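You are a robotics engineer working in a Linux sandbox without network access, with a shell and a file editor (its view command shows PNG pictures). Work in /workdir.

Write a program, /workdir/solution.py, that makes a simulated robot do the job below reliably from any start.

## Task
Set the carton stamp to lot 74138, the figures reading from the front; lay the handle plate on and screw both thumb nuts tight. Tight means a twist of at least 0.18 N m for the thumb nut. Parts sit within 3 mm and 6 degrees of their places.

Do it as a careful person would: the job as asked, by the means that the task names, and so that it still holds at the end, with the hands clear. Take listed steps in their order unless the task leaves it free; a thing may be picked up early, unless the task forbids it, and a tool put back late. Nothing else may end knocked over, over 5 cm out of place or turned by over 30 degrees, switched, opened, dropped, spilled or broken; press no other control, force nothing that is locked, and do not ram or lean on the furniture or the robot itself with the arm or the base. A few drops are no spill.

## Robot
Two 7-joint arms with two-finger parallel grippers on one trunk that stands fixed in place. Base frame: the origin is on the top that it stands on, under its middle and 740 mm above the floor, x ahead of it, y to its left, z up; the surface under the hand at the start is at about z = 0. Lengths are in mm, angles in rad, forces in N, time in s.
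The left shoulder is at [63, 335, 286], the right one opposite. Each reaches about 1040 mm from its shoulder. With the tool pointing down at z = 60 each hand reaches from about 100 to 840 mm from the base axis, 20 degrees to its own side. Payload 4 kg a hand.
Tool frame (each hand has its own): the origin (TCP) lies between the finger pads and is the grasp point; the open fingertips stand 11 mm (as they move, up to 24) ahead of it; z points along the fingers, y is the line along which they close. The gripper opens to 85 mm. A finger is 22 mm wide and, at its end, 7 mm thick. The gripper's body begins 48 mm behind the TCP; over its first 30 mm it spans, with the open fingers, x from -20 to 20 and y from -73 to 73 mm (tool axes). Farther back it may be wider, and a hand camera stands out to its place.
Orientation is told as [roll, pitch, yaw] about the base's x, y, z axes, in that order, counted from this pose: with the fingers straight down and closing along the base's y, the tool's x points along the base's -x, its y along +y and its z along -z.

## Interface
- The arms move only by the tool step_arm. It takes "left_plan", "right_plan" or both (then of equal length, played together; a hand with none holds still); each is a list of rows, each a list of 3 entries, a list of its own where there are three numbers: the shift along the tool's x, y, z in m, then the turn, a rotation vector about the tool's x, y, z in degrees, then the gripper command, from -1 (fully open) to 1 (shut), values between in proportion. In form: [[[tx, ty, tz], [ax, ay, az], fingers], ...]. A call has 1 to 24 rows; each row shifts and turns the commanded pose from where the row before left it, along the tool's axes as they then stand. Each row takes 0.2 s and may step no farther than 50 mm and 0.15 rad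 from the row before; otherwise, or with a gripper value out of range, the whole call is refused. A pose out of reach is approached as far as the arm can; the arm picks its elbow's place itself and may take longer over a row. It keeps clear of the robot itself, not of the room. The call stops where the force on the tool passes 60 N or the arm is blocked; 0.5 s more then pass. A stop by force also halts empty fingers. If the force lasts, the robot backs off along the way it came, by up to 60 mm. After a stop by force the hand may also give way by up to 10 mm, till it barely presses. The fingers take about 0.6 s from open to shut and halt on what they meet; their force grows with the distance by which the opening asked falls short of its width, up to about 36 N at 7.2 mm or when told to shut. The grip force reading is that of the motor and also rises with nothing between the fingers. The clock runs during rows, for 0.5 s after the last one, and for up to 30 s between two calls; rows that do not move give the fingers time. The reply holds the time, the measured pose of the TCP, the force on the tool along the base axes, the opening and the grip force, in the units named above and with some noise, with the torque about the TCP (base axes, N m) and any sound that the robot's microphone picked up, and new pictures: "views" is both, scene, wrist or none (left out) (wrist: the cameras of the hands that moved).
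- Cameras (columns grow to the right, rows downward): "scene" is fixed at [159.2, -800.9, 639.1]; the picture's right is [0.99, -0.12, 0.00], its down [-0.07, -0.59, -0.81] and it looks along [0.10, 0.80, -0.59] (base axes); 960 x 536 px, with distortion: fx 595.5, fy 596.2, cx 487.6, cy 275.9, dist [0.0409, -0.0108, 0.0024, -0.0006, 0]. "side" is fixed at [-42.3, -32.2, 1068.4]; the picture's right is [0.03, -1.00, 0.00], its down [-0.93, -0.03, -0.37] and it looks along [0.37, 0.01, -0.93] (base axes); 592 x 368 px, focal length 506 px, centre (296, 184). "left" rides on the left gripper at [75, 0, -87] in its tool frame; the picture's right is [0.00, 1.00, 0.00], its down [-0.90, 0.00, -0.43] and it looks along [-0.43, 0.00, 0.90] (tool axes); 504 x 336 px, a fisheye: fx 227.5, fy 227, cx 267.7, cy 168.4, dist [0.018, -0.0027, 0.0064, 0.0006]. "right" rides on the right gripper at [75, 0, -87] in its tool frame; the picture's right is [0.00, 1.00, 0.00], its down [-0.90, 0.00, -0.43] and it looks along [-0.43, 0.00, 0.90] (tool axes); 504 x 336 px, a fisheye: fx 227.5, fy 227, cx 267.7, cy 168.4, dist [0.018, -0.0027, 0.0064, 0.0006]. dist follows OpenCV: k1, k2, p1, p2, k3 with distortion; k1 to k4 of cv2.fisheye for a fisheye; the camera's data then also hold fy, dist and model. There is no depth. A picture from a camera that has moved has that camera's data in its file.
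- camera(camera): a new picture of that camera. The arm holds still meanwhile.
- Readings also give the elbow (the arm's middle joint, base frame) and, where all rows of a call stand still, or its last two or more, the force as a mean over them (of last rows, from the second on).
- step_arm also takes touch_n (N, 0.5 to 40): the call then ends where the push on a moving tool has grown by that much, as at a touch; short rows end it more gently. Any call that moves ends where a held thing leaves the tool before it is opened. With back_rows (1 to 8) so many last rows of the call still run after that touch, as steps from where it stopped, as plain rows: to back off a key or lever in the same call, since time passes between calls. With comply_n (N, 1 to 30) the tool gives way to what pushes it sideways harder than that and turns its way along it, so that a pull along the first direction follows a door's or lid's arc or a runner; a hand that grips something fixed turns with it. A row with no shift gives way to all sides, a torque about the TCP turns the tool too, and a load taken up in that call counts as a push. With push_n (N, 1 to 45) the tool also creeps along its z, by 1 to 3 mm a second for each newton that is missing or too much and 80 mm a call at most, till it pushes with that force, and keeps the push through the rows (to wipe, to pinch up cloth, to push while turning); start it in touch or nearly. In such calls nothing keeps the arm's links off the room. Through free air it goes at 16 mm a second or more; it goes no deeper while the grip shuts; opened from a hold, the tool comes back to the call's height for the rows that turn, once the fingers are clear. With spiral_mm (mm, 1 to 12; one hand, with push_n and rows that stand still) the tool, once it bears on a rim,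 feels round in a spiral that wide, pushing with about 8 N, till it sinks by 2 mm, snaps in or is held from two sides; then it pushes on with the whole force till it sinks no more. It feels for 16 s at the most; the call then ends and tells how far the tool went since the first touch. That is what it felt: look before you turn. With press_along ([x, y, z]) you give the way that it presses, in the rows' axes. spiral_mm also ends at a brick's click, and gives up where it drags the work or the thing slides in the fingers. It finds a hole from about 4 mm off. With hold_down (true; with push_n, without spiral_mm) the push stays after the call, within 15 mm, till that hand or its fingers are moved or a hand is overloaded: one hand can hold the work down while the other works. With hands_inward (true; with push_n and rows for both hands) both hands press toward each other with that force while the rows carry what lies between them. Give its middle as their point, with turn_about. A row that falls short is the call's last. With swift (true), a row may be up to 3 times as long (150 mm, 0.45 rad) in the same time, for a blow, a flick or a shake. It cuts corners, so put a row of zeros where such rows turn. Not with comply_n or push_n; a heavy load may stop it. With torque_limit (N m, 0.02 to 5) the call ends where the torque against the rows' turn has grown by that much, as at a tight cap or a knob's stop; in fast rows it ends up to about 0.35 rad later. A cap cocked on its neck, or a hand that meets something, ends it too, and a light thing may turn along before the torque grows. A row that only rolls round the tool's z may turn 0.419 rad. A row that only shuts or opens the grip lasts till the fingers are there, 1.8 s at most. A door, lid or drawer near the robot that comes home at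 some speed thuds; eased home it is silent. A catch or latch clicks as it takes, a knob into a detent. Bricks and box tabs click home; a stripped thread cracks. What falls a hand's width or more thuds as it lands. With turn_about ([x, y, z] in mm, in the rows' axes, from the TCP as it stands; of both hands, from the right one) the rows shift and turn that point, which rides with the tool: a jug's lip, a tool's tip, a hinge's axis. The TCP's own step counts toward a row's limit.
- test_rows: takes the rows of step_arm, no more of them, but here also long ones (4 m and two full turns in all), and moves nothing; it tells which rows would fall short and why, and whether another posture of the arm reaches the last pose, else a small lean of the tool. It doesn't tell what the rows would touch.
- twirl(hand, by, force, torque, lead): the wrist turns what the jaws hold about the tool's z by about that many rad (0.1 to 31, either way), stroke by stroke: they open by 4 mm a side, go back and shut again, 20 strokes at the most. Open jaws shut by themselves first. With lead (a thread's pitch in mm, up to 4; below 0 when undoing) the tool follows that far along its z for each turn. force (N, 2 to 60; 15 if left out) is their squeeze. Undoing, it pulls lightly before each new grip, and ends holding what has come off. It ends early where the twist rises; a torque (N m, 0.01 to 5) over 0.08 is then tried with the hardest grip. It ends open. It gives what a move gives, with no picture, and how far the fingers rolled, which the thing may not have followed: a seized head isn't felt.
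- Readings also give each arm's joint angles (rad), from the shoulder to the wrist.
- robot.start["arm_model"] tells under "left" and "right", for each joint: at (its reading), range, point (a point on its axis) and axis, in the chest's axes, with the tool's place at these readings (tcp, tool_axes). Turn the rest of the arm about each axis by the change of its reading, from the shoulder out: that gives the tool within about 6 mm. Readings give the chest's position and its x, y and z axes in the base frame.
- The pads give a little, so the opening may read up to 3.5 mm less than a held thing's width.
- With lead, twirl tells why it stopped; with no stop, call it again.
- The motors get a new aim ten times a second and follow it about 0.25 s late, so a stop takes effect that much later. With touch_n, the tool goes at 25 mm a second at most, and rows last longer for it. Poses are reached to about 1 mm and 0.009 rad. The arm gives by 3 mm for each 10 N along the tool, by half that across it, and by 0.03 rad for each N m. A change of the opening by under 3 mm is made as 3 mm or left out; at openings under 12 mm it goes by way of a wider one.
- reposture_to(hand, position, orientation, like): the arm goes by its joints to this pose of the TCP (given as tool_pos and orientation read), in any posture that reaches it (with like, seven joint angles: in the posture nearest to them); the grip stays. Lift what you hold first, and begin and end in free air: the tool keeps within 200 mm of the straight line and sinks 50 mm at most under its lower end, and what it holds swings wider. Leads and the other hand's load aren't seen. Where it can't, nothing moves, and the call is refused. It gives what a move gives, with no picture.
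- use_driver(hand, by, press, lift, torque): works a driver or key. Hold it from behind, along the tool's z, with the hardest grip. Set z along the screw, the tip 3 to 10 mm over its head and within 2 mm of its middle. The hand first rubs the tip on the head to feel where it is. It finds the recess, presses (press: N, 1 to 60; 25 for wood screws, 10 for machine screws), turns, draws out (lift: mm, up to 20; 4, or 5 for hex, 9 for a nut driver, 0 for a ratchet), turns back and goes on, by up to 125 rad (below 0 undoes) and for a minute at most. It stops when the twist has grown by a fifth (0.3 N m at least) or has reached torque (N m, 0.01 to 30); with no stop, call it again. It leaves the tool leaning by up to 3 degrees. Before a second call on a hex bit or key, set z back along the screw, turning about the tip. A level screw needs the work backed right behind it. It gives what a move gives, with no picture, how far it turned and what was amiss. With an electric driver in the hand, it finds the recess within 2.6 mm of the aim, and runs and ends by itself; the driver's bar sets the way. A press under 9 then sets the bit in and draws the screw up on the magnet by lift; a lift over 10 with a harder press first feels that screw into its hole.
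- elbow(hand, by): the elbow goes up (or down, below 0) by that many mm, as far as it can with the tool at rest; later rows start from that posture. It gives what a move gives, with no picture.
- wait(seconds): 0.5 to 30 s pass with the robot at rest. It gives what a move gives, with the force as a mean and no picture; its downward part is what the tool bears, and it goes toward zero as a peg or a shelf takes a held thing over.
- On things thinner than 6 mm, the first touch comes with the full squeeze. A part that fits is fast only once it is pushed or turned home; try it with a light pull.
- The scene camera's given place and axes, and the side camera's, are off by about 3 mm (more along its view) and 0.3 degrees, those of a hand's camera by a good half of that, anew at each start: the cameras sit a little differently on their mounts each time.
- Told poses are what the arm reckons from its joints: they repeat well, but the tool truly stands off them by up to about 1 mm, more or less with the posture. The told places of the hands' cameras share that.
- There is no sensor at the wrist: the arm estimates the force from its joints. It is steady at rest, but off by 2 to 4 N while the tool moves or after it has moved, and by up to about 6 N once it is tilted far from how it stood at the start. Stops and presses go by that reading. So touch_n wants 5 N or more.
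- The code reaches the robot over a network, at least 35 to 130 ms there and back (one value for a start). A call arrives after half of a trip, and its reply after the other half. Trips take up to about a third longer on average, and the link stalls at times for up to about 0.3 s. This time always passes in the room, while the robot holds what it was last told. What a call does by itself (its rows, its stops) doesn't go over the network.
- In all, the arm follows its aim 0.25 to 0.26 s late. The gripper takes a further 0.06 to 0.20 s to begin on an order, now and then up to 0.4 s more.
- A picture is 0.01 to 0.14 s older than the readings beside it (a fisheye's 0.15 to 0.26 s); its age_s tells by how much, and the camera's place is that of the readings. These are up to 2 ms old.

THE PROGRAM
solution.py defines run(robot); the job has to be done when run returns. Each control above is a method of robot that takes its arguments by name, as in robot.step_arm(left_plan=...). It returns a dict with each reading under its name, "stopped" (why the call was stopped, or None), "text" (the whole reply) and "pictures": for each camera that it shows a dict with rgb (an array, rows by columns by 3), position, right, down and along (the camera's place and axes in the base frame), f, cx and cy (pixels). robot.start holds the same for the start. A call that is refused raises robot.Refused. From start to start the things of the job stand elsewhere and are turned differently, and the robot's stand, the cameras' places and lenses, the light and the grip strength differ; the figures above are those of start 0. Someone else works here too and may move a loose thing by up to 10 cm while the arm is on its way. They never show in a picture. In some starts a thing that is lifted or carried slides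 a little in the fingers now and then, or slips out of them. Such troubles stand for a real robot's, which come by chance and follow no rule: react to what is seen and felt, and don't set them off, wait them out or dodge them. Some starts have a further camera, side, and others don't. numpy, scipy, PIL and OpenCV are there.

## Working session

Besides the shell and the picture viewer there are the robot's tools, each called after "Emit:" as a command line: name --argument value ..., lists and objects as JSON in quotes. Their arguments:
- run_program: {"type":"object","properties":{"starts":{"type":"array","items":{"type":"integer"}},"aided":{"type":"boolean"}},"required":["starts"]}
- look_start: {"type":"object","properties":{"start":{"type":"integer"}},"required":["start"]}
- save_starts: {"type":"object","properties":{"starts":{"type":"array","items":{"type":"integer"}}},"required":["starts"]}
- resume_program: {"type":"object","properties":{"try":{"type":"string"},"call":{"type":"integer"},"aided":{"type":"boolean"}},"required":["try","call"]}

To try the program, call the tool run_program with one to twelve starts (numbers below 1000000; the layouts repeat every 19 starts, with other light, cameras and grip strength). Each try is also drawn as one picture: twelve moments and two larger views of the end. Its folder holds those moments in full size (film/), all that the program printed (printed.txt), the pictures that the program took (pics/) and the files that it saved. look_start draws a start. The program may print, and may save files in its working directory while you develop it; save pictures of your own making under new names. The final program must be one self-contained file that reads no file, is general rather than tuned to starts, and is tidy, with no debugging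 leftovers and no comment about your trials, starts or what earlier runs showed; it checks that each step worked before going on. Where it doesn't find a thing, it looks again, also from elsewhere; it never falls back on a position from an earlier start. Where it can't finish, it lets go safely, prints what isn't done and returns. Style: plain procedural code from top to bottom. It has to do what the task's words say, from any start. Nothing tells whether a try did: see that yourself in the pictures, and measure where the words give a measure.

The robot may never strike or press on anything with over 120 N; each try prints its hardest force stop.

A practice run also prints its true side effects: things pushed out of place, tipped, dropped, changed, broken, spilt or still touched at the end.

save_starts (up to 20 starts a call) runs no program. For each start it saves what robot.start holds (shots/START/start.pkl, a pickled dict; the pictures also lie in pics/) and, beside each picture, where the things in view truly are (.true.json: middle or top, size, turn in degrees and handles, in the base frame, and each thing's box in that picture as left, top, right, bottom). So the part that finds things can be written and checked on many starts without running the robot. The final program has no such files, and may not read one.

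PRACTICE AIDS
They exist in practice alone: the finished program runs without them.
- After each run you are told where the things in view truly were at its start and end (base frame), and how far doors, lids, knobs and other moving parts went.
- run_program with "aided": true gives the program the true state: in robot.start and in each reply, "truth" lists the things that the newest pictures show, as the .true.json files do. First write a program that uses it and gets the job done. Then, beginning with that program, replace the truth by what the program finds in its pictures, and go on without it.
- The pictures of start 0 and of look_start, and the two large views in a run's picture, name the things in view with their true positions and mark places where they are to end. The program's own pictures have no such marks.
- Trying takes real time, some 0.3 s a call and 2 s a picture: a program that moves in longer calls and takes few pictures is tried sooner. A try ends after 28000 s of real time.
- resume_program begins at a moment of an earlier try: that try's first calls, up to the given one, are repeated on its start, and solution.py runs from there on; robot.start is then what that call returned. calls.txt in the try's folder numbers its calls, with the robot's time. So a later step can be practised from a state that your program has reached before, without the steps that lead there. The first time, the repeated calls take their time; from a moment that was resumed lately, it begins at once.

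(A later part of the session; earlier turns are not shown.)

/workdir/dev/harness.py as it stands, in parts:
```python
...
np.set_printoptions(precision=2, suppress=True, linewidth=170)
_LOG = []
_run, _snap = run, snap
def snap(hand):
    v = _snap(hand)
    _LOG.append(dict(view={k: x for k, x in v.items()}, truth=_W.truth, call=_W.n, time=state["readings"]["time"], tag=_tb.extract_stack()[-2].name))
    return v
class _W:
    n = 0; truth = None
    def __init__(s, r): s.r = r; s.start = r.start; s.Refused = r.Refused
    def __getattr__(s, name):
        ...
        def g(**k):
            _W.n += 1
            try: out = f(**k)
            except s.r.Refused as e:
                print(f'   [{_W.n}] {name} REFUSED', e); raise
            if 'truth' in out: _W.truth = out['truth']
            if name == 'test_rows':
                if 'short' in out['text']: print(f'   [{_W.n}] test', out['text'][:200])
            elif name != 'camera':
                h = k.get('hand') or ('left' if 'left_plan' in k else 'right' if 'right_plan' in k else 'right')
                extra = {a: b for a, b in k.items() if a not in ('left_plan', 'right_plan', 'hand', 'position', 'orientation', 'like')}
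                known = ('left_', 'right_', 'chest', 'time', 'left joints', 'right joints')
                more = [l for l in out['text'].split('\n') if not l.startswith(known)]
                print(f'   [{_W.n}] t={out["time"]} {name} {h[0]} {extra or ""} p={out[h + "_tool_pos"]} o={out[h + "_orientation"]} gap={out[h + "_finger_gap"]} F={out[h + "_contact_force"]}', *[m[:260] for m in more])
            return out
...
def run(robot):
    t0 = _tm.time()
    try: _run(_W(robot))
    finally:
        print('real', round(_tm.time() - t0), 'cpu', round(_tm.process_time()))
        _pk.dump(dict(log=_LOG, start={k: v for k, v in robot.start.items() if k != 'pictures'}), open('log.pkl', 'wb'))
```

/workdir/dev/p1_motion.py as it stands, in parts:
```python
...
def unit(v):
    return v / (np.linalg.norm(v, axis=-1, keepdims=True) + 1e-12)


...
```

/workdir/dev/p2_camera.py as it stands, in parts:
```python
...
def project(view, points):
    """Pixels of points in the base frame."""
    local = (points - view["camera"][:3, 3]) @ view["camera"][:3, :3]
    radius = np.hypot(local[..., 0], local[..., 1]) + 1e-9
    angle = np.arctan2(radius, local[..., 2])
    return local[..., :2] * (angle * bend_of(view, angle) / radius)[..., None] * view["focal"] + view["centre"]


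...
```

```bash
cd /workdir; ls runs; cut -c1-150 runs/00[67]_start2/printed.txt | head -70
```

```text
002_start0
003_start0
004_start0
005_start0
006_start0
006_start2
   [2] t=3.3 step_arm r  p=[299.8, -471.3, 331.0] o=[0.0, 0.002, -1.572] gap=85.2 F=[1.3, -0.9, 1.4] head pan, tilt: [0.047, 1.166]
other teal t-shirt [222.0, -649.0, 35.0]
   [5] t=6.8 step_arm l  p=[300.8, 329.8, 330.1] o=[0.0, 0.002, -1.572] gap=85.2 F=[0.9, 0.4, -0.9] head pan, tilt: [0.047, 1.166]
other teal t-shirt [222.0, -649.0, 35.0]
   [8] t=9.3 step_arm l  p=[301.2, 131.3, 330.0] o=[-0.002, -0.002, -1.567] gap=85.2 F=[0.1, -1.6, 0.6] head pan, tilt: [0.047, 1.166]
other teal t-shirt [222.0, -649.0, 35.0]
   [10] t=13.2 reposture_to l  p=[444.0, 328.7, 859.3] o=[1.264, -0.415, -1.448] gap=85.2 F=[0.6, -0.4, 1.4] head pan, tilt: [0.047, 1.166]
   [12] t=15.0 step_arm r  p=[299.7, -270.0, 330.2] o=[0.0, -0.003, -1.569] gap=85.2 F=[0.1, -1.2, 1.8] head pan, tilt: [0.047, 1.166]
   [15] t=17.6 step_arm r  p=[300.2, -71.1, 330.2] o=[0.0, -0.002, -1.571] gap=85.2 F=[0.5, 0.3, 0.8] head pan, tilt: [0.047, 1.166]
thumb nut [ 251. -388.   11.]
   [18] t=21.2 step_arm r  p=[320.7, -418.2, 73.5] o=[0.0, -0.002, -1.569] gap=85.2 F=[0.2, -1.0, 0.2] head pan, tilt: [0.047, 1.166]
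   [21] t=23.1 step_arm r  p=[215.9, -465.2, 60.2] o=[0.005, 0.351, -1.044] gap=85.2 F=[2.0, -1.0, -0.4] head pan, tilt: [0.047, 1.166]
   [24] t=29.8 step_arm r  p=[293.3, -403.1, 160.3] o=[0.003, -0.173, 2.487] gap=85.2 F=[1.2, -0.6, -0.1] head pan, tilt: [0.047, 1.166]
   [25] t=32.2 step_arm r  p=[319.0, -382.0, 79.1] o=[0.007, -0.349, 1.569] gap=85.2 F=[0.2, -0.4, -0.4] head pan, tilt: [0.047, 1.166]
handle plate [ 230. -191.   23.]
   [28] t=34.5 step_arm r  p=[303.3, -132.6, 137.4] o=[0.002, 0.004, 2.098] gap=85.2 F=[1.5, -1.8, 0.5] head pan, tilt: [0.047, 1.166]
   [31] t=36.5 step_arm r  p=[135.4, -140.2, 126.7] o=[-0.005, 0.353, 1.569] gap=85.2 F=[1.2, -1.4, -0.1] head pan, tilt: [0.047, 1.166]
   [34] t=39.5 step_arm r  p=[304.9, -295.2, 98.7] o=[0.351, 0.002, 0.525] gap=85.2 F=[-0.8, -0.7, -0.5] head pan, tilt: [0.047, 1.166]
thumb nut [ 275. -178.   16.]
   [37] t=42.2 step_arm r  p=[343.2, -148.5, 77.6] o=[0.004, 0.002, 1.572] gap=85.2 F=[0.7, -0.9, 1.1] head pan, tilt: [0.047, 1.166]
   [40] t=47.9 step_arm r  p=[319.1, -124.0, 110.4] o=[0.003, -0.003, -1.773] gap=85.2 F=[0.7, -1.3, -0.7] head pan, tilt: [0.047, 1.166]
   [41] t=51.5 step_arm r  p=[303.1, -109.2, 77.9] o=[0.0, 0.0, 0.007] gap=85.2 F=[-0.1, -0.7, 0.5] head pan, tilt: [0.047, 1.166]
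   [44] t=55.8 step_arm r  p=[265.1, -194.5, 109.3] o=[0.002, -0.349, -2.091] gap=85.2 F=[1.1, -0.8, -0.4] head pan, tilt: [0.047, 1.166]
type holder [248. -20.  27.]
   [47] t=57.4 step_arm r  p=[300.9, -79.7, 106.8] o=[-0.002, -0.001, -2.091] gap=85.2 F=[0.3, -1.7, 0.4] head pan, tilt: [0.047, 1.166]
   [50] t=59.2 step_arm r  p=[167.4, -3.4, 106.4] o=[0.0, -0.001, -2.089] gap=85.2 F=[1.1, -0.7, 0.5] head pan, tilt: [0.047, 1.166]
   [53] t=63.5 step_arm r  p=[167.1, -38.6, 106.1] o=[0.002, -0.003, 2.096] gap=85.2 F=[0.5, -0.2, 1.2] head pan, tilt: [0.047, 1.166]
figure eight type [297. 111.  10.]
   [56] t=65.7 step_arm r  p=[296.1, 104.7, 72.6] o=[0.002, 0.002, 1.574] gap=85.2 F=[1.0, -0.5, 1.7] head pan, tilt: [0.047, 1.166]
   [59] t=69.8 step_arm r  p=[334.9, 110.9, 49.3] o=[0.002, 0.0, -3.142] gap=85.2 F=[1.0, -0.5, 0.2] head pan, tilt: [0.047, 1.166]
   [62] t=72.2 step_arm r  p=[238.6, 110.1, 85.4] o=[0.354, 0.003, -2.618] gap=85.2 F=[-0.5, 0.0, 0.9] head pan, tilt: [0.047, 1.166]
figure four type [268. 210.  31.]
   [65] t=74.0 step_arm r  p=[205.7, 253.7, 91.3] o=[0.005, -0.003, -2.614] gap=85.2 F=[0.8, -2.4, 0.7] head pan, tilt: [0.047, 1.166]
   [68] t=75.6 step_arm r  p=[274.6, 134.3, 92.4] o=[-0.001, 0.0, -2.613] gap=85.2 F=[0.6, -1.2, 0.8] head pan, tilt: [0.047, 1.166]
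figure three type [198. 210.  31.]
   [71] t=76.8 step_arm r  p=[205.3, 134.0, 92.6] o=[0.004, 0.002, -2.615] gap=85.2 F=[0.6, -0.7, 0.8] head pan, tilt: [0.047, 1.166]
   [74] t=79.6 step_arm r  p=[195.5, 214.3, 92.6] o=[0.0, -0.004, -1.562] gap=85.2 F=[1.0, -0.9, 0.6] head pan, tilt: [0.047, 1.166]
figure seven type [268. 260.  31.]
   [77] t=80.8 step_arm r  p=[266.0, 264.5, 93.0] o=[-0.005, -0.005, -1.566] gap=85.2 F=[-0.5, -1.2, 0.4] head pan, tilt: [0.047, 1.166]
   [80] t=83.5 step_arm r  p=[274.5, 184.2, 92.7] o=[0.0, -0.003, -2.618] gap=85.2 F=[2.2, -1.0, 1.1] head pan, tilt: [0.047, 1.166]
figure one type [201. 430.  20.]
   [83] t=85.5 step_arm r  p=[207.0, 354.2, 80.5] o=[0.003, -0.005, -2.618] gap=85.2 F=[0.2, -0.5, 0.5] head pan, tilt: [0.047, 1.166]
   [86] t=88.4 step_arm r  p=[198.3, 452.7, 69.5] o=[0.0, 0.347, -1.565] gap=85.2 F=[1.5, -0.1, 1.8] head pan, tilt: [0.047, 1.166]
   [89] t=91.9 step_arm r  p=[247.9, 400.5, 95.0] o=[0.348, -0.002, 0.004] gap=85.2 F=[0.9, 0.2, -0.6] head pan, tilt: [0.047, 1.166]
real 168 cpu 3
```

```bash
cd /workdir; python3 - <<'E'
s=open('dev/harness.py').read()
s=s.replace("_LOG = []\n","""_LOG = []
import builtins as _bi
_F = open('debug.txt', 'w')
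def dbg(*a): _bi.print(*a, file=_F, flush=True)
def print(*a):
    dbg('>>', *a); _SAID.append(' '.join(map(str, a)))
_SAID = []
""")
s=s.replace("print(f'   [","dbg(f'   [")
s=s.replace("'right joints')","'right joints', 'head')")
s=s.replace("print('real', round(_tm.time() - t0), 'cpu', round(_tm.process_time()))","_bi.print('real', round(_tm.time() - t0), 'cpu', round(_tm.process_time()), '|', ' | '.join(_SAID[-2:])[-300:])")
open('dev/harness.py','w').write(s)
E
cat dev/p1_motion.py dev/p2_camera.py dev/collect.py dev/harness.py > solution.py
```

```text
(no output)
```

Emit:
run_program --starts '[1,3,4,5,6,7,9,10,11,12,14,15]' --aided true

```text
start 1: the program ran to its end; ended at 86 s after 92 calls; force stops 0; side effects: none; picture: runs/007_start1/film.png
truly, at the start (base frame, mm): figure seven type middle [332.0, 325.0, 10.0], turned 65.0 degrees; figure four type middle [318.0, 160.0, 31.0], turned -90.0 degrees; figure one type middle [134.0, 154.0, 20.0], turned -100.0 degrees; figure three type middle [374.0, 178.0, 10.0], turned 129.0 degrees; figure eight type middle [248.0, 110.0, 31.0], turned -90.0 degrees; handle plate middle [252.0, -410.0, 40.0], turned 161.0 degrees; thumb nut middle [361.0, -306.0, 16.0], turned 115.0 degrees; thumb nut middle [226.0, -278.0, 16.0], turned -74.0 degrees; stamp leaflet middle [509.0, -136.0, 133.0], turned -89.0 degrees; figure zero type middle [318.0, 260.0, 31.0], turned -90.0 degrees; type holder middle [298.0, -70.0, 41.0], turned -90.0 degrees; setting cradle middle [298.0, -70.0, 12.0], turned -90.0 degrees; figure five type middle [248.0, 210.0, 31.0], turned -90.0 degrees; figure two type middle [318.0, 110.0, 31.0], turned -90.0 degrees; type rack middle [283.0, 185.0,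 11.0], turned -90.0 degrees; stamp parts board middle [293.0, -323.0, 9.0], turned -102.0 degrees
truly, at the end (base frame, mm): figure seven type middle [332.0, 325.0, 10.0], turned 65.0 degrees; figure four type middle [318.0, 160.0, 31.0], turned -90.0 degrees; figure one type middle [134.0, 154.0, 20.0], turned -100.0 degrees; figure three type middle [374.0, 178.0, 10.0], turned 129.0 degrees; figure eight type middle [248.0, 110.0, 31.0], turned -90.0 degrees; handle plate middle [252.0, -410.0, 40.0], turned 161.0 degrees; thumb nut middle [361.0, -306.0, 16.0], turned 115.0 degrees; thumb nut middle [226.0, -278.0, 16.0], turned -74.0 degrees; figure zero type middle [318.0, 260.0, 31.0], turned -90.0 degrees; figure five type middle [248.0, 210.0, 31.0], turned -90.0 degrees; type rack middle [283.0, 185.0, 11.0], turned -90.0 degrees; figure two type middle [318.0, 110.0, 31.0], turned -90.0 degrees; type holder middle [298.0, -70.0, 41.0], turned -90.0 degrees; setting cradle middle [298.0, -70.0, 12.0], turned -90.0 degrees
real 196 cpu 3 | figure three type [374. 178.  10.] | figure seven type [332. 325.  10.]

start 3: the program ran to its end; ended at 92 s after 81 calls; force stops 0; side effects: none; picture: runs/007_start3/film.png
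truly, at the start (base frame, mm): figure seven type middle [303.0, 338.0, 10.0], turned 102.0 degrees; figure four type middle [205.0, 263.0, 20.0], turned 173.0 degrees; figure one type middle [374.0, 75.0, 10.0], turned -127.0 degrees; figure three type middle [248.0, 160.0, 31.0], turned -90.0 degrees; figure eight type middle [248.0, 110.0, 31.0], turned -90.0 degrees; handle plate middle [335.0, -351.0, 50.0], turned -96.0 degrees; thumb nut middle [226.0, -261.0, 11.0], turned -35.0 degrees; thumb nut middle [228.0, -433.0, 16.0], turned -98.0 degrees; stamp leaflet middle [509.0, -99.0, 133.0], turned -87.0 degrees; type holder middle [298.0, -70.0, 41.0], turned -90.0 degrees; setting cradle middle [298.0, -70.0, 12.0], turned -90.0 degrees; figure zero type middle [318.0, 260.0, 31.0], turned -90.0 degrees; figure two type middle [318.0, 110.0, 31.0], turned -90.0 degrees; figure five type middle [248.0, 210.0, 31.0], turned -90.0 degrees; type rack middle [283.0, 185.0, 11.0], turned -90.0 degrees; stamp parts board middle [300.0, -347.0, 9.0], turned -96.0 degrees
truly, at the end (base frame, mm): figure seven type middle [303.0, 338.0, 10.0], turned 102.0 degrees; figure four type middle [205.0, 263.0, 20.0], turned 173.0 degrees; figure one type middle [374.0, 75.0, 10.0], turned -127.0 degrees; figure three type middle [248.0, 160.0, 31.0], turned -90.0 degrees; figure eight type middle [248.0, 110.0, 31.0], turned -90.0 degrees; handle plate middle [335.0, -351.0, 50.0], turned -96.0 degrees; thumb nut middle [226.0, -261.0, 11.0], turned -35.0 degrees; thumb nut middle [228.0, -433.0, 16.0], turned -98.0 degrees; figure five type middle [248.0, 210.0, 31.0], turned -90.0 degrees; type rack middle [283.0, 185.0, 11.0], turned -90.0 degrees; figure zero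 type middle [318.0, 260.0, 31.0], turned -90.0 degrees; figure two type middle [318.0, 110.0, 31.0], turned -90.0 degrees; type holder middle [298.0, -70.0, 41.0], turned -90.0 degrees; setting cradle middle [298.0, -70.0, 12.0], turned -90.0 degrees
real 188 cpu 4 | TROUBLE the right arm finds no way to another posture | TROUBLE the right arm finds no way to another posture

start 4: the program ran to its end; ended at 96 s after 87 calls; force stops 0; side effects: none; picture: runs/007_start4/film.png
truly, at the start (base frame, mm): figure seven type middle [268.0, 260.0, 31.0], turned -90.0 degrees; figure four type middle [268.0, 210.0, 31.0], turned -90.0 degrees; figure one type middle [143.0, 312.0, 13.0], turned -75.0 degrees; figure three type middle [328.0, 152.0, 10.0], turned 70.0 degrees; figure eight type middle [203.0, 113.0, 20.0], turned 90.0 degrees; handle plate middle [331.0, -442.0, 17.0], turned 58.0 degrees; thumb nut middle [219.0, -253.0, 16.0], turned 78.0 degrees; thumb nut middle [181.0, -378.0, 16.0], turned 21.0 degrees; stamp leaflet middle [496.0, -85.0, 133.0], turned -97.0 degrees; type holder middle [248.0, -20.0, 41.0], turned -90.0 degrees; figure zero type middle [268.0, 310.0, 31.0], turned -90.0 degrees; setting cradle middle [248.0, -20.0, 12.0], turned -90.0 degrees; figure two type middle [268.0, 160.0, 31.0], turned -90.0 degrees; figure five type middle [198.0, 260.0, 31.0], turned -90.0 degrees; type rack middle [233.0, 235.0, 11.0], turned -90.0 degrees; stamp parts board middle [248.0, -313.0, 9.0], turned -88.0 degrees
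truly, at the end (base frame, mm): figure seven type middle [268.0, 260.0, 31.0], turned -90.0 degrees; figure four type middle [268.0, 210.0, 31.0], turned -90.0 degrees; figure one type middle [143.0, 312.0, 13.0], turned -75.0 degrees; figure three type middle [328.0, 152.0, 10.0], turned 70.0 degrees; figure eight type middle [203.0, 113.0, 20.0], turned 90.0 degrees; handle plate middle [331.0, -442.0, 17.0], turned 58.0 degrees; thumb nut middle [219.0, -253.0, 16.0], turned 78.0 degrees; thumb nut middle [181.0, -378.0, 16.0], turned 21.0 degrees; figure two type middle [268.0, 160.0, 31.0], turned -90.0 degrees; figure five type middle [198.0, 260.0, 31.0], turned -90.0 degrees; type rack middle [233.0, 235.0, 11.0], turned -90.0 degrees; figure zero type middle [268.0, 310.0, 31.0], turned -90.0 degrees; type holder middle [248.0, -20.0, 41.0], turned -90.0 degrees; setting cradle middle [248.0, -20.0, 12.0], turned -90.0 degrees; stamp leaflet middle [496.0, -85.0, 133.0], turned -97.0 degrees
real 204 cpu 4 | TROUBLE the right arm finds no way to another posture | TROUBLE the right arm finds no way to another posture

start 5: the program ran to its end; ended at 112 s after 99 calls; force stops 0; side effects: none; picture: runs/007_start5/film.png
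truly, at the start (base frame, mm): figure seven type middle [318.0, 210.0, 31.0], turned -90.0 degrees; figure four type middle [360.0, 106.0, 20.0], turned 6.0 degrees; figure one type middle [234.0, 355.0, 13.0], turned -11.0 degrees; figure three type middle [388.0, 130.0, 13.0], turned -79.0 degrees; figure eight type middle [152.0, 119.0, 10.0], turned 168.0 degrees; handle plate middle [328.0, -382.0, 48.0], turned 109.0 degrees; thumb nut middle [246.0, -313.0, 16.0], turned -59.0 degrees; thumb nut middle [255.0, -372.0, 16.0], turned -172.0 degrees; stamp leaflet middle [513.0, 61.0, 133.0], turned -95.0 degrees; type holder middle [298.0, -70.0, 41.0], turned -90.0 degrees; figure zero type middle [318.0, 260.0, 31.0], turned -90.0 degrees; setting cradle middle [298.0, -70.0, 12.0], turned -90.0 degrees; figure two type middle [318.0, 110.0, 31.0], turned -90.0 degrees; figure five type middle [248.0, 210.0, 31.0], turned -90.0 degrees; type rack middle [283.0, 185.0, 11.0], turned -90.0 degrees; stamp parts board middle [287.0, -310.0, 9.0], turned -90.0 degrees
truly, at the end (base frame, mm): figure seven type middle [318.0, 210.0, 31.0], turned -90.0 degrees; figure four type middle [360.0, 106.0, 20.0], turned 6.0 degrees; figure one type middle [234.0, 355.0, 13.0], turned -11.0 degrees; figure three type middle [388.0, 130.0, 13.0], turned -79.0 degrees; figure eight type middle [152.0, 119.0, 10.0], turned 168.0 degrees; handle plate middle [328.0, -382.0, 48.0], turned 109.0 degrees; thumb nut middle [246.0, -313.0, 16.0], turned -59.0 degrees; thumb nut middle [255.0, -372.0, 16.0], turned -172.0 degrees; figure zero type middle [318.0, 260.0, 31.0], turned -90.0 degrees; figure five type middle [248.0, 210.0, 31.0], turned -90.0 degrees; type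 rack middle [283.0, 185.0, 11.0], turned -90.0 degrees; figure two type middle [318.0, 110.0, 31.0], turned -90.0 degrees; stamp leaflet middle [513.0, 61.0, 133.0], turned -95.0 degrees; type holder middle [298.0, -70.0, 41.0], turned -90.0 degrees; setting cradle middle [298.0, -70.0, 12.0], turned -90.0 degrees
real 273 cpu 3 | figure seven type [318. 210.  31.] | figure one type [234. 355.  13.]

start 6: the program ran to its end; ended at 98 s after 93 calls; force stops 0; side effects: none; picture: runs/007_start6/film.png
truly, at the start (base frame, mm): figure seven type middle [478.0, 196.0, 20.0], turned -77.0 degrees; figure four type middle [461.0, 150.0, 10.0], turned 76.0 degrees; figure one type middle [298.0, 260.0, 31.0], turned -90.0 degrees; figure three type middle [223.0, 270.0, 10.0], turned -34.0 degrees; figure eight type middle [298.0, 110.0, 31.0], turned -90.0 degrees; handle plate middle [255.0, -480.0, 15.0], turned -179.0 degrees; thumb nut middle [333.0, -362.0, 16.0], turned -145.0 degrees; thumb nut middle [294.0, -237.0, 16.0], turned -171.0 degrees; figure zero type middle [368.0, 260.0, 31.0], turned -90.0 degrees; stamp leaflet middle [589.0, -54.0, 133.0], turned -85.0 degrees; figure two type middle [368.0, 110.0, 31.0], turned -90.0 degrees; figure five type middle [298.0, 210.0, 31.0], turned -90.0 degrees; type rack middle [333.0, 185.0, 11.0], turned -90.0 degrees; type holder middle [348.0, -70.0, 41.0], turned -90.0 degrees; setting cradle middle [348.0, -70.0, 12.0], turned -90.0 degrees; stamp parts board middle [338.0, -321.0, 9.0], turned -91.0 degrees
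truly, at the end (base frame, mm): figure seven type middle [478.0, 196.0, 20.0], turned -77.0 degrees; figure four type middle [461.0, 150.0, 10.0], turned 76.0 degrees; figure one type middle [298.0, 260.0, 31.0], turned -90.0 degrees; figure three type middle [223.0, 270.0, 10.0], turned -34.0 degrees; figure eight type middle [298.0, 110.0, 31.0], turned -90.0 degrees; handle plate middle [191.0, -498.0, 15.0], turned -179.0 degrees; thumb nut middle [333.0, -362.0, 16.0], turned -145.0 degrees; thumb nut middle [294.0, -237.0, 16.0], turned -171.0 degrees; figure five type middle [298.0, 210.0, 31.0], turned -90.0 degrees; type rack middle [333.0, 185.0, 11.0], turned -90.0 degrees; figure zero type middle [368.0, 260.0, 31.0], turned -90.0 degrees; figure two type middle [368.0, 110.0, 31.0], turned -90.0 degrees; type holder middle [348.0, -70.0, 41.0], turned -90.0 degrees; setting cradle middle [348.0, -70.0, 12.0], turned -90.0 degrees; stamp leaflet middle [589.0, -54.0, 133.0], turned -85.0 degrees
truly, parts that move: left box-seven latch turns from 0 (shut) to 170 (open) degrees: 170 at the start, 170 to 170 on the way, 170 at the end
real 244 cpu 3 | figure one type [298. 260.  31.] | figure three type [223. 270.  10.]

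start 7: the program ran to its end; ended at 99 s after 94 calls; force stops 0; side effects: none; picture: runs/007_start7/film.png
truly, at the start (base frame, mm): figure seven type middle [368.0, 310.0, 31.0], turned -90.0 degrees; figure four type middle [481.0, 255.0, 20.0], turned -90.0 degrees; figure one type middle [298.0, 360.0, 31.0], turned -90.0 degrees; figure three type middle [208.0, 243.0, 10.0], turned -163.0 degrees; figure eight type middle [208.0, 163.0, 10.0], turned -171.0 degrees; handle plate middle [406.0, -255.0, 50.0], turned -89.0 degrees; thumb nut middle [297.0, -188.0, 16.0], turned 91.0 degrees; thumb nut middle [249.0, -318.0, 8.0], turned 101.0 degrees; figure zero type middle [368.0, 360.0, 31.0], turned -90.0 degrees; type holder middle [348.0, 30.0, 41.0], turned -90.0 degrees; stamp leaflet middle [581.0, 33.0, 133.0], turned -85.0 degrees; setting cradle middle [348.0, 30.0, 12.0], turned -90.0 degrees; figure two type middle [368.0, 210.0, 31.0], turned -90.0 degrees; figure five type middle [298.0, 310.0, 31.0], turned -90.0 degrees; type rack middle [333.0, 285.0, 11.0], turned -90.0 degrees; stamp parts board middle [371.0, -255.0, 9.0], turned -89.0 degrees
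truly, at the end (base frame, mm): figure seven type middle [368.0, 310.0, 31.0], turned -90.0 degrees; figure four type middle [481.0, 255.0, 20.0], turned -90.0 degrees; figure one type middle [298.0, 360.0, 31.0], turned -90.0 degrees; figure three type middle [208.0, 243.0, 10.0], turned -163.0 degrees; figure eight type middle [208.0, 163.0, 10.0], turned -171.0 degrees; handle plate middle [406.0, -255.0, 50.0], turned -89.0 degrees; thumb nut middle [297.0, -188.0, 16.0], turned 91.0 degrees; thumb nut middle [249.0, -318.0, 8.0], turned 101.0 degrees; figure five type middle [298.0, 310.0, 31.0], turned -90.0 degrees; type rack middle [333.0, 285.0, 11.0], turned -90.0 degrees; figure two type middle [368.0, 210.0, 31.0], turned -90.0 degrees; figure zero type middle [368.0, 360.0, 31.0], turned -90.0 degrees; type holder middle [348.0, 30.0, 41.0], turned -90.0 degrees; setting cradle middle [348.0, 30.0, 12.0], turned -90.0 degrees; stamp leaflet middle [581.0, 33.0, 133.0], turned -85.0 degrees
real 249 cpu 3 | figure seven type [368. 310.  31.] | figure one type [298. 360.  31.]

start 9: the program ran to its end; ended at 91 s after 91 calls; force stops 0; side effects: none; picture: runs/007_start9/film.png
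truly, at the start (base frame, mm): figure seven type middle [204.0, 302.0, 13.0], turned 1.0 degrees; figure four type middle [412.0, 246.0, 13.0], turned -86.0 degrees; figure one type middle [244.0, 309.0, 31.0], turned -88.0 degrees; figure three type middle [248.0, 209.0, 31.0], turned -88.0 degrees; figure eight type middle [249.0, 160.0, 31.0], turned -88.0 degrees; handle plate middle [332.0, -353.0, 50.0], turned 86.0 degrees; thumb nut middle [257.0, -253.0, 16.0], turned -92.0 degrees; thumb nut middle [365.0, -208.0, 16.0], turned 3.0 degrees; type holder middle [298.0, -20.0, 41.0], turned -90.0 degrees; stamp leaflet middle [550.0, -96.0, 133.0], turned -81.0 degrees; setting cradle middle [298.0, -20.0, 12.0], turned -90.0 degrees; figure zero type middle [314.0, 312.0, 31.0], turned -88.0 degrees; figure two type middle [319.0, 162.0, 31.0], turned -88.0 degrees; figure five type middle [246.0, 259.0, 31.0], turned -88.0 degrees; type rack middle [282.0, 236.0, 11.0], turned -88.0 degrees; stamp parts board middle [307.0, -311.0, 9.0], turned -85.0 degrees
truly, at the end (base frame, mm): figure seven type middle [204.0, 302.0, 13.0], turned 1.0 degrees; figure four type middle [412.0, 246.0, 13.0], turned -86.0 degrees; figure one type middle [244.0, 309.0, 31.0], turned -88.0 degrees; figure three type middle [248.0, 209.0, 31.0], turned -88.0 degrees; figure eight type middle [249.0, 160.0, 31.0], turned -88.0 degrees; handle plate middle [332.0, -353.0, 50.0], turned 86.0 degrees; thumb nut middle [257.0, -253.0, 16.0], turned -92.0 degrees; thumb nut middle [365.0, -208.0, 16.0], turned 3.0 degrees; figure five type middle [246.0, 259.0, 31.0], turned -88.0 degrees; figure zero type middle [314.0, 312.0, 31.0], turned -88.0 degrees; type rack middle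 [282.0, 236.0, 11.0], turned -88.0 degrees; figure two type middle [319.0, 162.0, 31.0], turned -88.0 degrees; type holder middle [298.0, -20.0, 41.0], turned -90.0 degrees; setting cradle middle [298.0, -20.0, 12.0], turned -90.0 degrees
real 218 cpu 3 | figure seven type [204. 302.  13.] | figure one type [244. 309.  31.]

start 10: the program ran to its end; ended at 97 s after 94 calls; force stops 0; side effects: none; picture: runs/007_start10/film.png
truly, at the start (base frame, mm): figure seven type middle [278.0, -37.0, 20.0], turned 90.0 degrees; figure four type middle [112.0, 135.0, 13.0], turned 81.0 degrees; figure one type middle [255.0, 205.0, 20.0], turned 68.0 degrees; figure three type middle [198.0, 60.0, 31.0], turned -90.0 degrees; figure eight type middle [198.0, 10.0, 31.0], turned -90.0 degrees; handle plate middle [300.0, -489.0, 40.0], turned -124.0 degrees; thumb nut middle [345.0, -302.0, 8.0], turned -144.0 degrees; thumb nut middle [147.0, -528.0, 8.0], turned -108.0 degrees; stamp leaflet middle [507.0, -166.0, 133.0], turned -94.0 degrees; type holder middle [248.0, -170.0, 41.0], turned -90.0 degrees; figure two type middle [268.0, 10.0, 31.0], turned -90.0 degrees; figure zero type middle [268.0, 160.0, 31.0], turned -90.0 degrees; setting cradle middle [248.0, -170.0, 12.0], turned -90.0 degrees; stamp parts board middle [229.0, -420.0, 9.0], turned -86.0 degrees; type rack middle [233.0, 85.0, 11.0], turned -90.0 degrees; figure five type middle [198.0, 110.0, 31.0], turned -90.0 degrees
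truly, at the end (base frame, mm): figure seven type middle [278.0, -37.0, 20.0], turned 90.0 degrees; figure four type middle [112.0, 135.0, 13.0], turned 81.0 degrees; figure one type middle [255.0, 205.0, 20.0], turned 68.0 degrees; figure three type middle [198.0, 60.0, 31.0], turned -90.0 degrees; figure eight type middle [198.0, 10.0, 31.0], turned -90.0 degrees; handle plate middle [300.0, -489.0, 40.0], turned -124.0 degrees; thumb nut middle [345.0, -302.0, 8.0], turned -144.0 degrees; thumb nut middle [147.0, -528.0, 8.0], turned -108.0 degrees; figure zero type middle [268.0, 160.0, 31.0], turned -90.0 degrees; figure five type middle [198.0, 110.0, 31.0], turned -90.0 degrees; type rack middle [233.0, 85.0, 11.0], turned -90.0 degrees; figure two type middle [268.0, 10.0, 31.0], turned -90.0 degrees; type holder middle [248.0, -170.0, 41.0], turned -90.0 degrees
real 248 cpu 3 | figure four type [112. 135.  13.] | figure one type [255. 205.  20.]

start 11: the program ran to its end; ended at 81 s after 83 calls; force stops 0; side effects: none; picture: runs/007_start11/film.png
truly, at the start (base frame, mm): figure seven type middle [318.0, 310.0, 31.0], turned -90.0 degrees; figure four type middle [318.0, 260.0, 31.0], turned -90.0 degrees; figure one type middle [248.0, 360.0, 31.0], turned -90.0 degrees; figure three type middle [248.0, 260.0, 31.0], turned -90.0 degrees; figure eight type middle [248.0, 210.0, 31.0], turned -90.0 degrees; handle plate middle [345.0, -217.0, 23.0], turned -1.0 degrees; thumb nut middle [272.0, -318.0, 16.0], turned 55.0 degrees; thumb nut middle [374.0, -156.0, 9.0], turned -44.0 degrees; type holder middle [298.0, 30.0, 41.0], turned -90.0 degrees; stamp leaflet middle [551.0, 111.0, 133.0], turned -91.0 degrees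; setting cradle middle [298.0, 30.0, 12.0], turned -90.0 degrees; figure zero type middle [318.0, 360.0, 31.0], turned -90.0 degrees; figure two type middle [318.0, 210.0, 31.0], turned -90.0 degrees; figure five type middle [248.0, 310.0, 31.0], turned -90.0 degrees; type rack middle [283.0, 285.0, 11.0], turned -90.0 degrees; stamp parts board middle [288.0, -225.0, 9.0], turned -90.0 degrees
truly, at the end (base frame, mm): figure seven type middle [318.0, 310.0, 31.0], turned -90.0 degrees; figure four type middle [318.0, 260.0, 31.0], turned -90.0 degrees; figure one type middle [248.0, 360.0, 31.0], turned -90.0 degrees; figure three type middle [248.0, 260.0, 31.0], turned -90.0 degrees; figure eight type middle [248.0, 210.0, 31.0], turned -90.0 degrees; handle plate middle [345.0, -217.0, 23.0], turned -1.0 degrees; thumb nut middle [272.0, -318.0, 16.0], turned 55.0 degrees; thumb nut middle [374.0, -156.0, 9.0], turned -44.0 degrees; figure five type middle [248.0, 310.0, 31.0], turned -90.0 degrees; type rack middle [283.0, 285.0, 11.0], turned -90.0 degrees; figure two type middle [318.0, 210.0, 31.0], turned -90.0 degrees; figure zero type middle [318.0, 360.0, 31.0], turned -90.0 degrees; type holder middle [298.0, 30.0, 41.0], turned -90.0 degrees; setting cradle middle [298.0, 30.0, 12.0], turned -90.0 degrees; stamp leaflet middle [551.0, 111.0, 133.0], turned -91.0 degrees
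real 201 cpu 3 | figure seven type [318. 310.  31.] | figure one type [248. 360.  31.]

start 12: the program ran to its end; ended at 91 s after 96 calls; force stops 0; side effects: none; picture: runs/007_start12/film.png
truly, at the start (base frame, mm): figure seven type middle [334.0, 238.0, 10.0], turned 135.0 degrees; figure four type middle [311.0, 159.0, 20.0], turned -49.0 degrees; figure one type middle [302.0, 350.0, 20.0], turned -14.0 degrees; figure three type middle [180.0, 407.0, 13.0], turned 2.0 degrees; figure eight type middle [198.0, 160.0, 31.0], turned -90.0 degrees; handle plate middle [196.0, -403.0, 40.0], turned -69.0 degrees; thumb nut middle [266.0, -196.0, 13.0], turned -106.0 degrees; thumb nut middle [318.0, -260.0, 16.0], turned 108.0 degrees; stamp leaflet middle [479.0, 88.0, 133.0], turned -82.0 degrees; figure zero type middle [268.0, 310.0, 31.0], turned -90.0 degrees; type holder middle [248.0, -20.0, 41.0], turned -90.0 degrees; setting cradle middle [248.0, -20.0, 12.0], turned -90.0 degrees; figure two type middle [268.0, 160.0, 31.0], turned -90.0 degrees; figure five type middle [198.0, 260.0, 31.0], turned -90.0 degrees; type rack middle [233.0, 235.0, 11.0], turned -90.0 degrees
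truly, at the end (base frame, mm): figure seven type middle [334.0, 238.0, 10.0], turned 135.0 degrees; figure four type middle [311.0, 159.0, 20.0], turned -49.0 degrees; figure one type middle [302.0, 350.0, 20.0], turned -14.0 degrees; figure three type middle [180.0, 407.0, 13.0], turned 2.0 degrees; figure eight type middle [198.0, 160.0, 31.0], turned -90.0 degrees; handle plate middle [196.0, -403.0, 40.0], turned -69.0 degrees; thumb nut middle [266.0, -196.0, 13.0], turned -106.0 degrees; thumb nut middle [318.0, -260.0, 16.0], turned 108.0 degrees; figure zero type middle [268.0, 310.0, 31.0], turned -90.0 degrees; figure five type middle [198.0, 260.0, 31.0], turned -90.0 degrees; type rack middle [233.0, 235.0, 11.0], turned -90.0 degrees; figure two type middle [268.0, 160.0, 31.0], turned -90.0 degrees; stamp leaflet middle [479.0, 88.0, 133.0], turned -82.0 degrees; type holder middle [248.0, -20.0, 41.0], turned -90.0 degrees; setting cradle middle [248.0, -20.0, 12.0], turned -90.0 degrees
real 242 cpu 3 | figure three type [180. 407.  13.] | TROUBLE the left arm finds no way to another posture

start 14: the program ran to its end; ended at 107 s after 95 calls; force stops 0; side effects: none; picture: runs/007_start14/film.png
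truly, at the start (base frame, mm): figure seven type middle [368.0, 160.0, 31.0], turned -90.0 degrees; figure four type middle [327.0, 21.0, 20.0], turned -85.0 degrees; figure one type middle [401.0, 325.0, 20.0], turned -179.0 degrees; figure three type middle [298.0, 110.0, 31.0], turned -90.0 degrees; figure eight type middle [213.0, 209.0, 10.0], turned 4.0 degrees; handle plate middle [302.0, -342.0, 40.0], turned -173.0 degrees; thumb nut middle [428.0, -283.0, 8.0], turned 117.0 degrees; thumb nut middle [254.0, -436.0, 10.0], turned -40.0 degrees; type holder middle [348.0, -120.0, 41.0], turned -90.0 degrees; setting cradle middle [348.0, -120.0, 12.0], turned -90.0 degrees; stamp leaflet middle [588.0, -7.0, 133.0], turned -82.0 degrees; figure zero type middle [368.0, 210.0, 31.0], turned -90.0 degrees; figure five type middle [298.0, 160.0, 31.0], turned -90.0 degrees; figure two type middle [368.0, 60.0, 31.0], turned -90.0 degrees; type rack middle [333.0, 135.0, 11.0], turned -90.0 degrees; stamp parts board middle [342.0, -417.0, 9.0], turned -98.0 degrees
truly, at the end (base frame, mm): figure seven type middle [368.0, 160.0, 31.0], turned -90.0 degrees; figure four type middle [327.0, 21.0, 20.0], turned -85.0 degrees; figure one type middle [401.0, 325.0, 20.0], turned -179.0 degrees; figure three type middle [298.0, 110.0, 31.0], turned -90.0 degrees; figure eight type middle [213.0, 209.0, 10.0], turned 4.0 degrees; handle plate middle [302.0, -342.0, 40.0], turned -173.0 degrees; thumb nut middle [428.0, -283.0, 8.0], turned 117.0 degrees; thumb nut middle [254.0, -436.0, 10.0], turned -40.0 degrees; figure zero type middle [368.0, 210.0, 31.0], turned -90.0 degrees; figure five type middle [298.0, 160.0, 31.0], turned -90.0 degrees; type rack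 middle [333.0, 135.0, 11.0], turned -90.0 degrees; figure two type middle [368.0, 60.0, 31.0], turned -90.0 degrees; stamp leaflet middle [588.0, -7.0, 133.0], turned -82.0 degrees; type holder middle [348.0, -120.0, 41.0], turned -90.0 degrees; setting cradle middle [348.0, -120.0, 12.0], turned -90.0 degrees
real 206 cpu 3 | figure eight type [213. 209.  10.] | figure one type [401. 325.  20.]

start 15: the program ran to its end; ended at 101 s after 92 calls; force stops 0; side effects: none; picture: runs/007_start15/film.png
truly, at the start (base frame, mm): figure seven type middle [215.0, -37.0, 19.0], turned -90.0 degrees; figure four type middle [268.0, 60.0, 31.0], turned -90.0 degrees; figure one type middle [181.0, 221.0, 10.0], turned -60.0 degrees; figure three type middle [198.0, 60.0, 31.0], turned -90.0 degrees; figure eight type middle [198.0, 10.0, 31.0], turned -90.0 degrees; handle plate middle [309.0, -545.0, 46.0], turned 115.0 degrees; thumb nut middle [287.0, -374.0, 16.0], turned -107.0 degrees; thumb nut middle [149.0, -507.0, 8.0], turned -13.0 degrees; stamp leaflet middle [468.0, -62.0, 133.0], turned -87.0 degrees; type holder middle [248.0, -170.0, 41.0], turned -90.0 degrees; setting cradle middle [248.0, -170.0, 12.0], turned -90.0 degrees; figure two type middle [268.0, 10.0, 31.0], turned -90.0 degrees; stamp parts board middle [259.0, -446.0, 9.0], turned -99.0 degrees; figure zero type middle [268.0, 160.0, 31.0], turned -90.0 degrees; type rack middle [233.0, 85.0, 11.0], turned -90.0 degrees; figure five type middle [198.0, 110.0, 31.0], turned -90.0 degrees
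truly, at the end (base frame, mm): figure seven type middle [215.0, -37.0, 19.0], turned -90.0 degrees; figure four type middle [268.0, 60.0, 31.0], turned -90.0 degrees; figure one type middle [181.0, 221.0, 10.0], turned -60.0 degrees; figure three type middle [198.0, 60.0, 31.0], turned -90.0 degrees; figure eight type middle [198.0, 10.0, 31.0], turned -90.0 degrees; handle plate middle [309.0, -545.0, 46.0], turned 115.0 degrees; thumb nut middle [227.0, -366.0, 16.0], turned -111.0 degrees; thumb nut middle [149.0, -507.0, 8.0], turned -13.0 degrees; figure five type middle [198.0, 110.0, 31.0], turned -90.0 degrees; figure zero type middle [268.0, 160.0, 31.0], turned -90.0 degrees; type rack middle [233.0, 85.0, 11.0], turned -90.0 degrees; figure two type middle [268.0, 10.0, 31.0], turned -90.0 degrees; type holder middle [248.0, -170.0, 41.0], turned -90.0 degrees; setting cradle middle [248.0, -170.0, 12.0], turned -90.0 degrees; stamp leaflet middle [468.0, -62.0, 133.0], turned -87.0 degrees
real 243 cpu 3 | figure three type [198.  60.  31.] | figure one type [181. 221.  10.]
```

```bash
cd /workdir; grep -h -c . runs/007*/debug.txt | tr '\n' ' '; grep -E "TROUBLE|REFUSED|test |stopped" runs/007*/debug.txt | cut -c1-250; grep -h other runs/007*/debug.txt | sort | uniq -c
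```

```text
44 43 42 49 47 43 45 48 49 45 47 45 runs/007_start12/debug.txt:>> TROUBLE the left arm finds no way to another posture
runs/007_start3/debug.txt:>> TROUBLE the right arm finds no way to another posture
runs/007_start3/debug.txt:>> TROUBLE the right arm finds no way to another posture
runs/007_start3/debug.txt:>> TROUBLE the right arm finds no way to another posture
runs/007_start3/debug.txt:>> TROUBLE the right arm finds no way to another posture
runs/007_start4/debug.txt:>> TROUBLE the right arm finds no way to another posture
runs/007_start4/debug.txt:>> TROUBLE the right arm finds no way to another posture
runs/007_start4/debug.txt:>> TROUBLE the right arm finds no way to another posture
      1 >> TROUBLE the left arm finds no way to another posture
      7 >> TROUBLE the right arm finds no way to another posture
      6 >> other teal t-shirt [222.0, -649.0, 35.0]
      4 >> other teal t-shirt [272.0, -599.0, 35.0]
      3 >> other teal t-shirt [272.0, -649.0, 35.0]
      9 >> other teal t-shirt [272.0, -699.0, 35.0]
      4 >> other teal t-shirt [322.0, -599.0, 35.0]
      3 >> other teal t-shirt [322.0, -699.0, 35.0]
      3 >> other teal t-shirt [322.0, -749.0, 35.0]
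```

```bash
cd /workdir
cat > dev/off.py <<'E'
import pickle,glob,sys,numpy as np,cv2,os
np.set_printoptions(precision=2,suppress=True,linewidth=170)
def source(*parts):
    import types
    m=types.ModuleType('sol'); src=''.join(open(f).read() for f in sorted(glob.glob('/workdir/dev/p[0-9]*.py')))
    open('/tmp/sol.py','w').write(src)
    exec(compile(src,'/tmp/sol.py','exec'),m.__dict__); return m
DATA={int(d.split('start')[1]):d for d in sorted(glob.glob('/workdir/runs/00[67]_start*'))}
def load(s): return pickle.load(open((DATA[s] if isinstance(s,int) else s)+'/log.pkl','rb'))
def truths(L):
    T={}
    for e in L['log']:
        for t in e['truth'] or []:
            if 'yaw' in t: T.setdefault((t['name'],tuple(t['centre'])),t)
    return list(T.values())
def sheet(ims,out,cols,labels=None):
    H=max(i.shape[0] for i in ims);W=max(i.shape[1] for i in ims);o=[]
    for k,i in enumerate(ims):
        if i.ndim==2:i=np.dstack([i]*3)
        i=cv2.copyMakeBorder(np.ascontiguousarray(np.clip(i,0,255).astype(np.uint8)),0,H-i.shape[0]+2,0,W-i.shape[1]+2,0)
        if labels: cv2.putText(i,str(labels[k]),(3,13),0,0.45,(0,255,255),1)
        o.append(i)
    while len(o)%cols:o.append(o[0]*0)
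    cv2.imwrite(out,np.vstack([np.hstack(o[i:i+cols]) for i in range(0,len(o),cols)])[:,:,::-1])
def crop(m,v,c,half,size=200):
    eye=v['camera'][:3,3];w=m.unit(np.array(c,float)-eye);r=m.unit(np.cross(v['camera'][:3,1],w));d=np.cross(w,r)
    g=(np.arange(size)+.5)/size*2*half-half
    P=np.array(c)+g[None,:,None]*r+g[:,None,None]*d
    uv=m.project(v,P).astype(np.float32)
    def to(Q):
        Q=np.asarray(Q)-eye;Q=Q/(Q@w)[...,None]*np.linalg.norm(np.array(c)-eye)
        return np.stack([Q@r,Q@d],-1)/(2*half)*size+size/2-.5
    return cv2.remap(v['rgb'],uv[...,0],uv[...,1],cv2.INTER_CUBIC),to
E
cat > t.py <<'E'
import sys; sys.path.insert(0,'dev')
from off import *
m=source()
ims=[]
for s in (0,4,10,12):
    L=load(s)['log']
    for k in (0,3,4,2,1): ims.append(cv2.resize(L[k]['view']['rgb'],None,fx=.78,fy=.78,interpolation=cv2.INTER_AREA))
sheet(ims,'v1.png',5)
ims=[];lab=[]
for s in sorted(DATA):
    for e in load(s)['log']:
        t=e.get('about')
        if t and t['name']=='thumb nut' and (t['tilt']>0 or s<6): ims.append(crop(m,e['view'],t['centre'],28,150)[0]);lab.append(f"{s} {t['tilt']}")
sheet([(255*(i/255.)**.6) for i in ims],'v2.png',12,lab)
E
python3 t.py
```

```text
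(no output)
```

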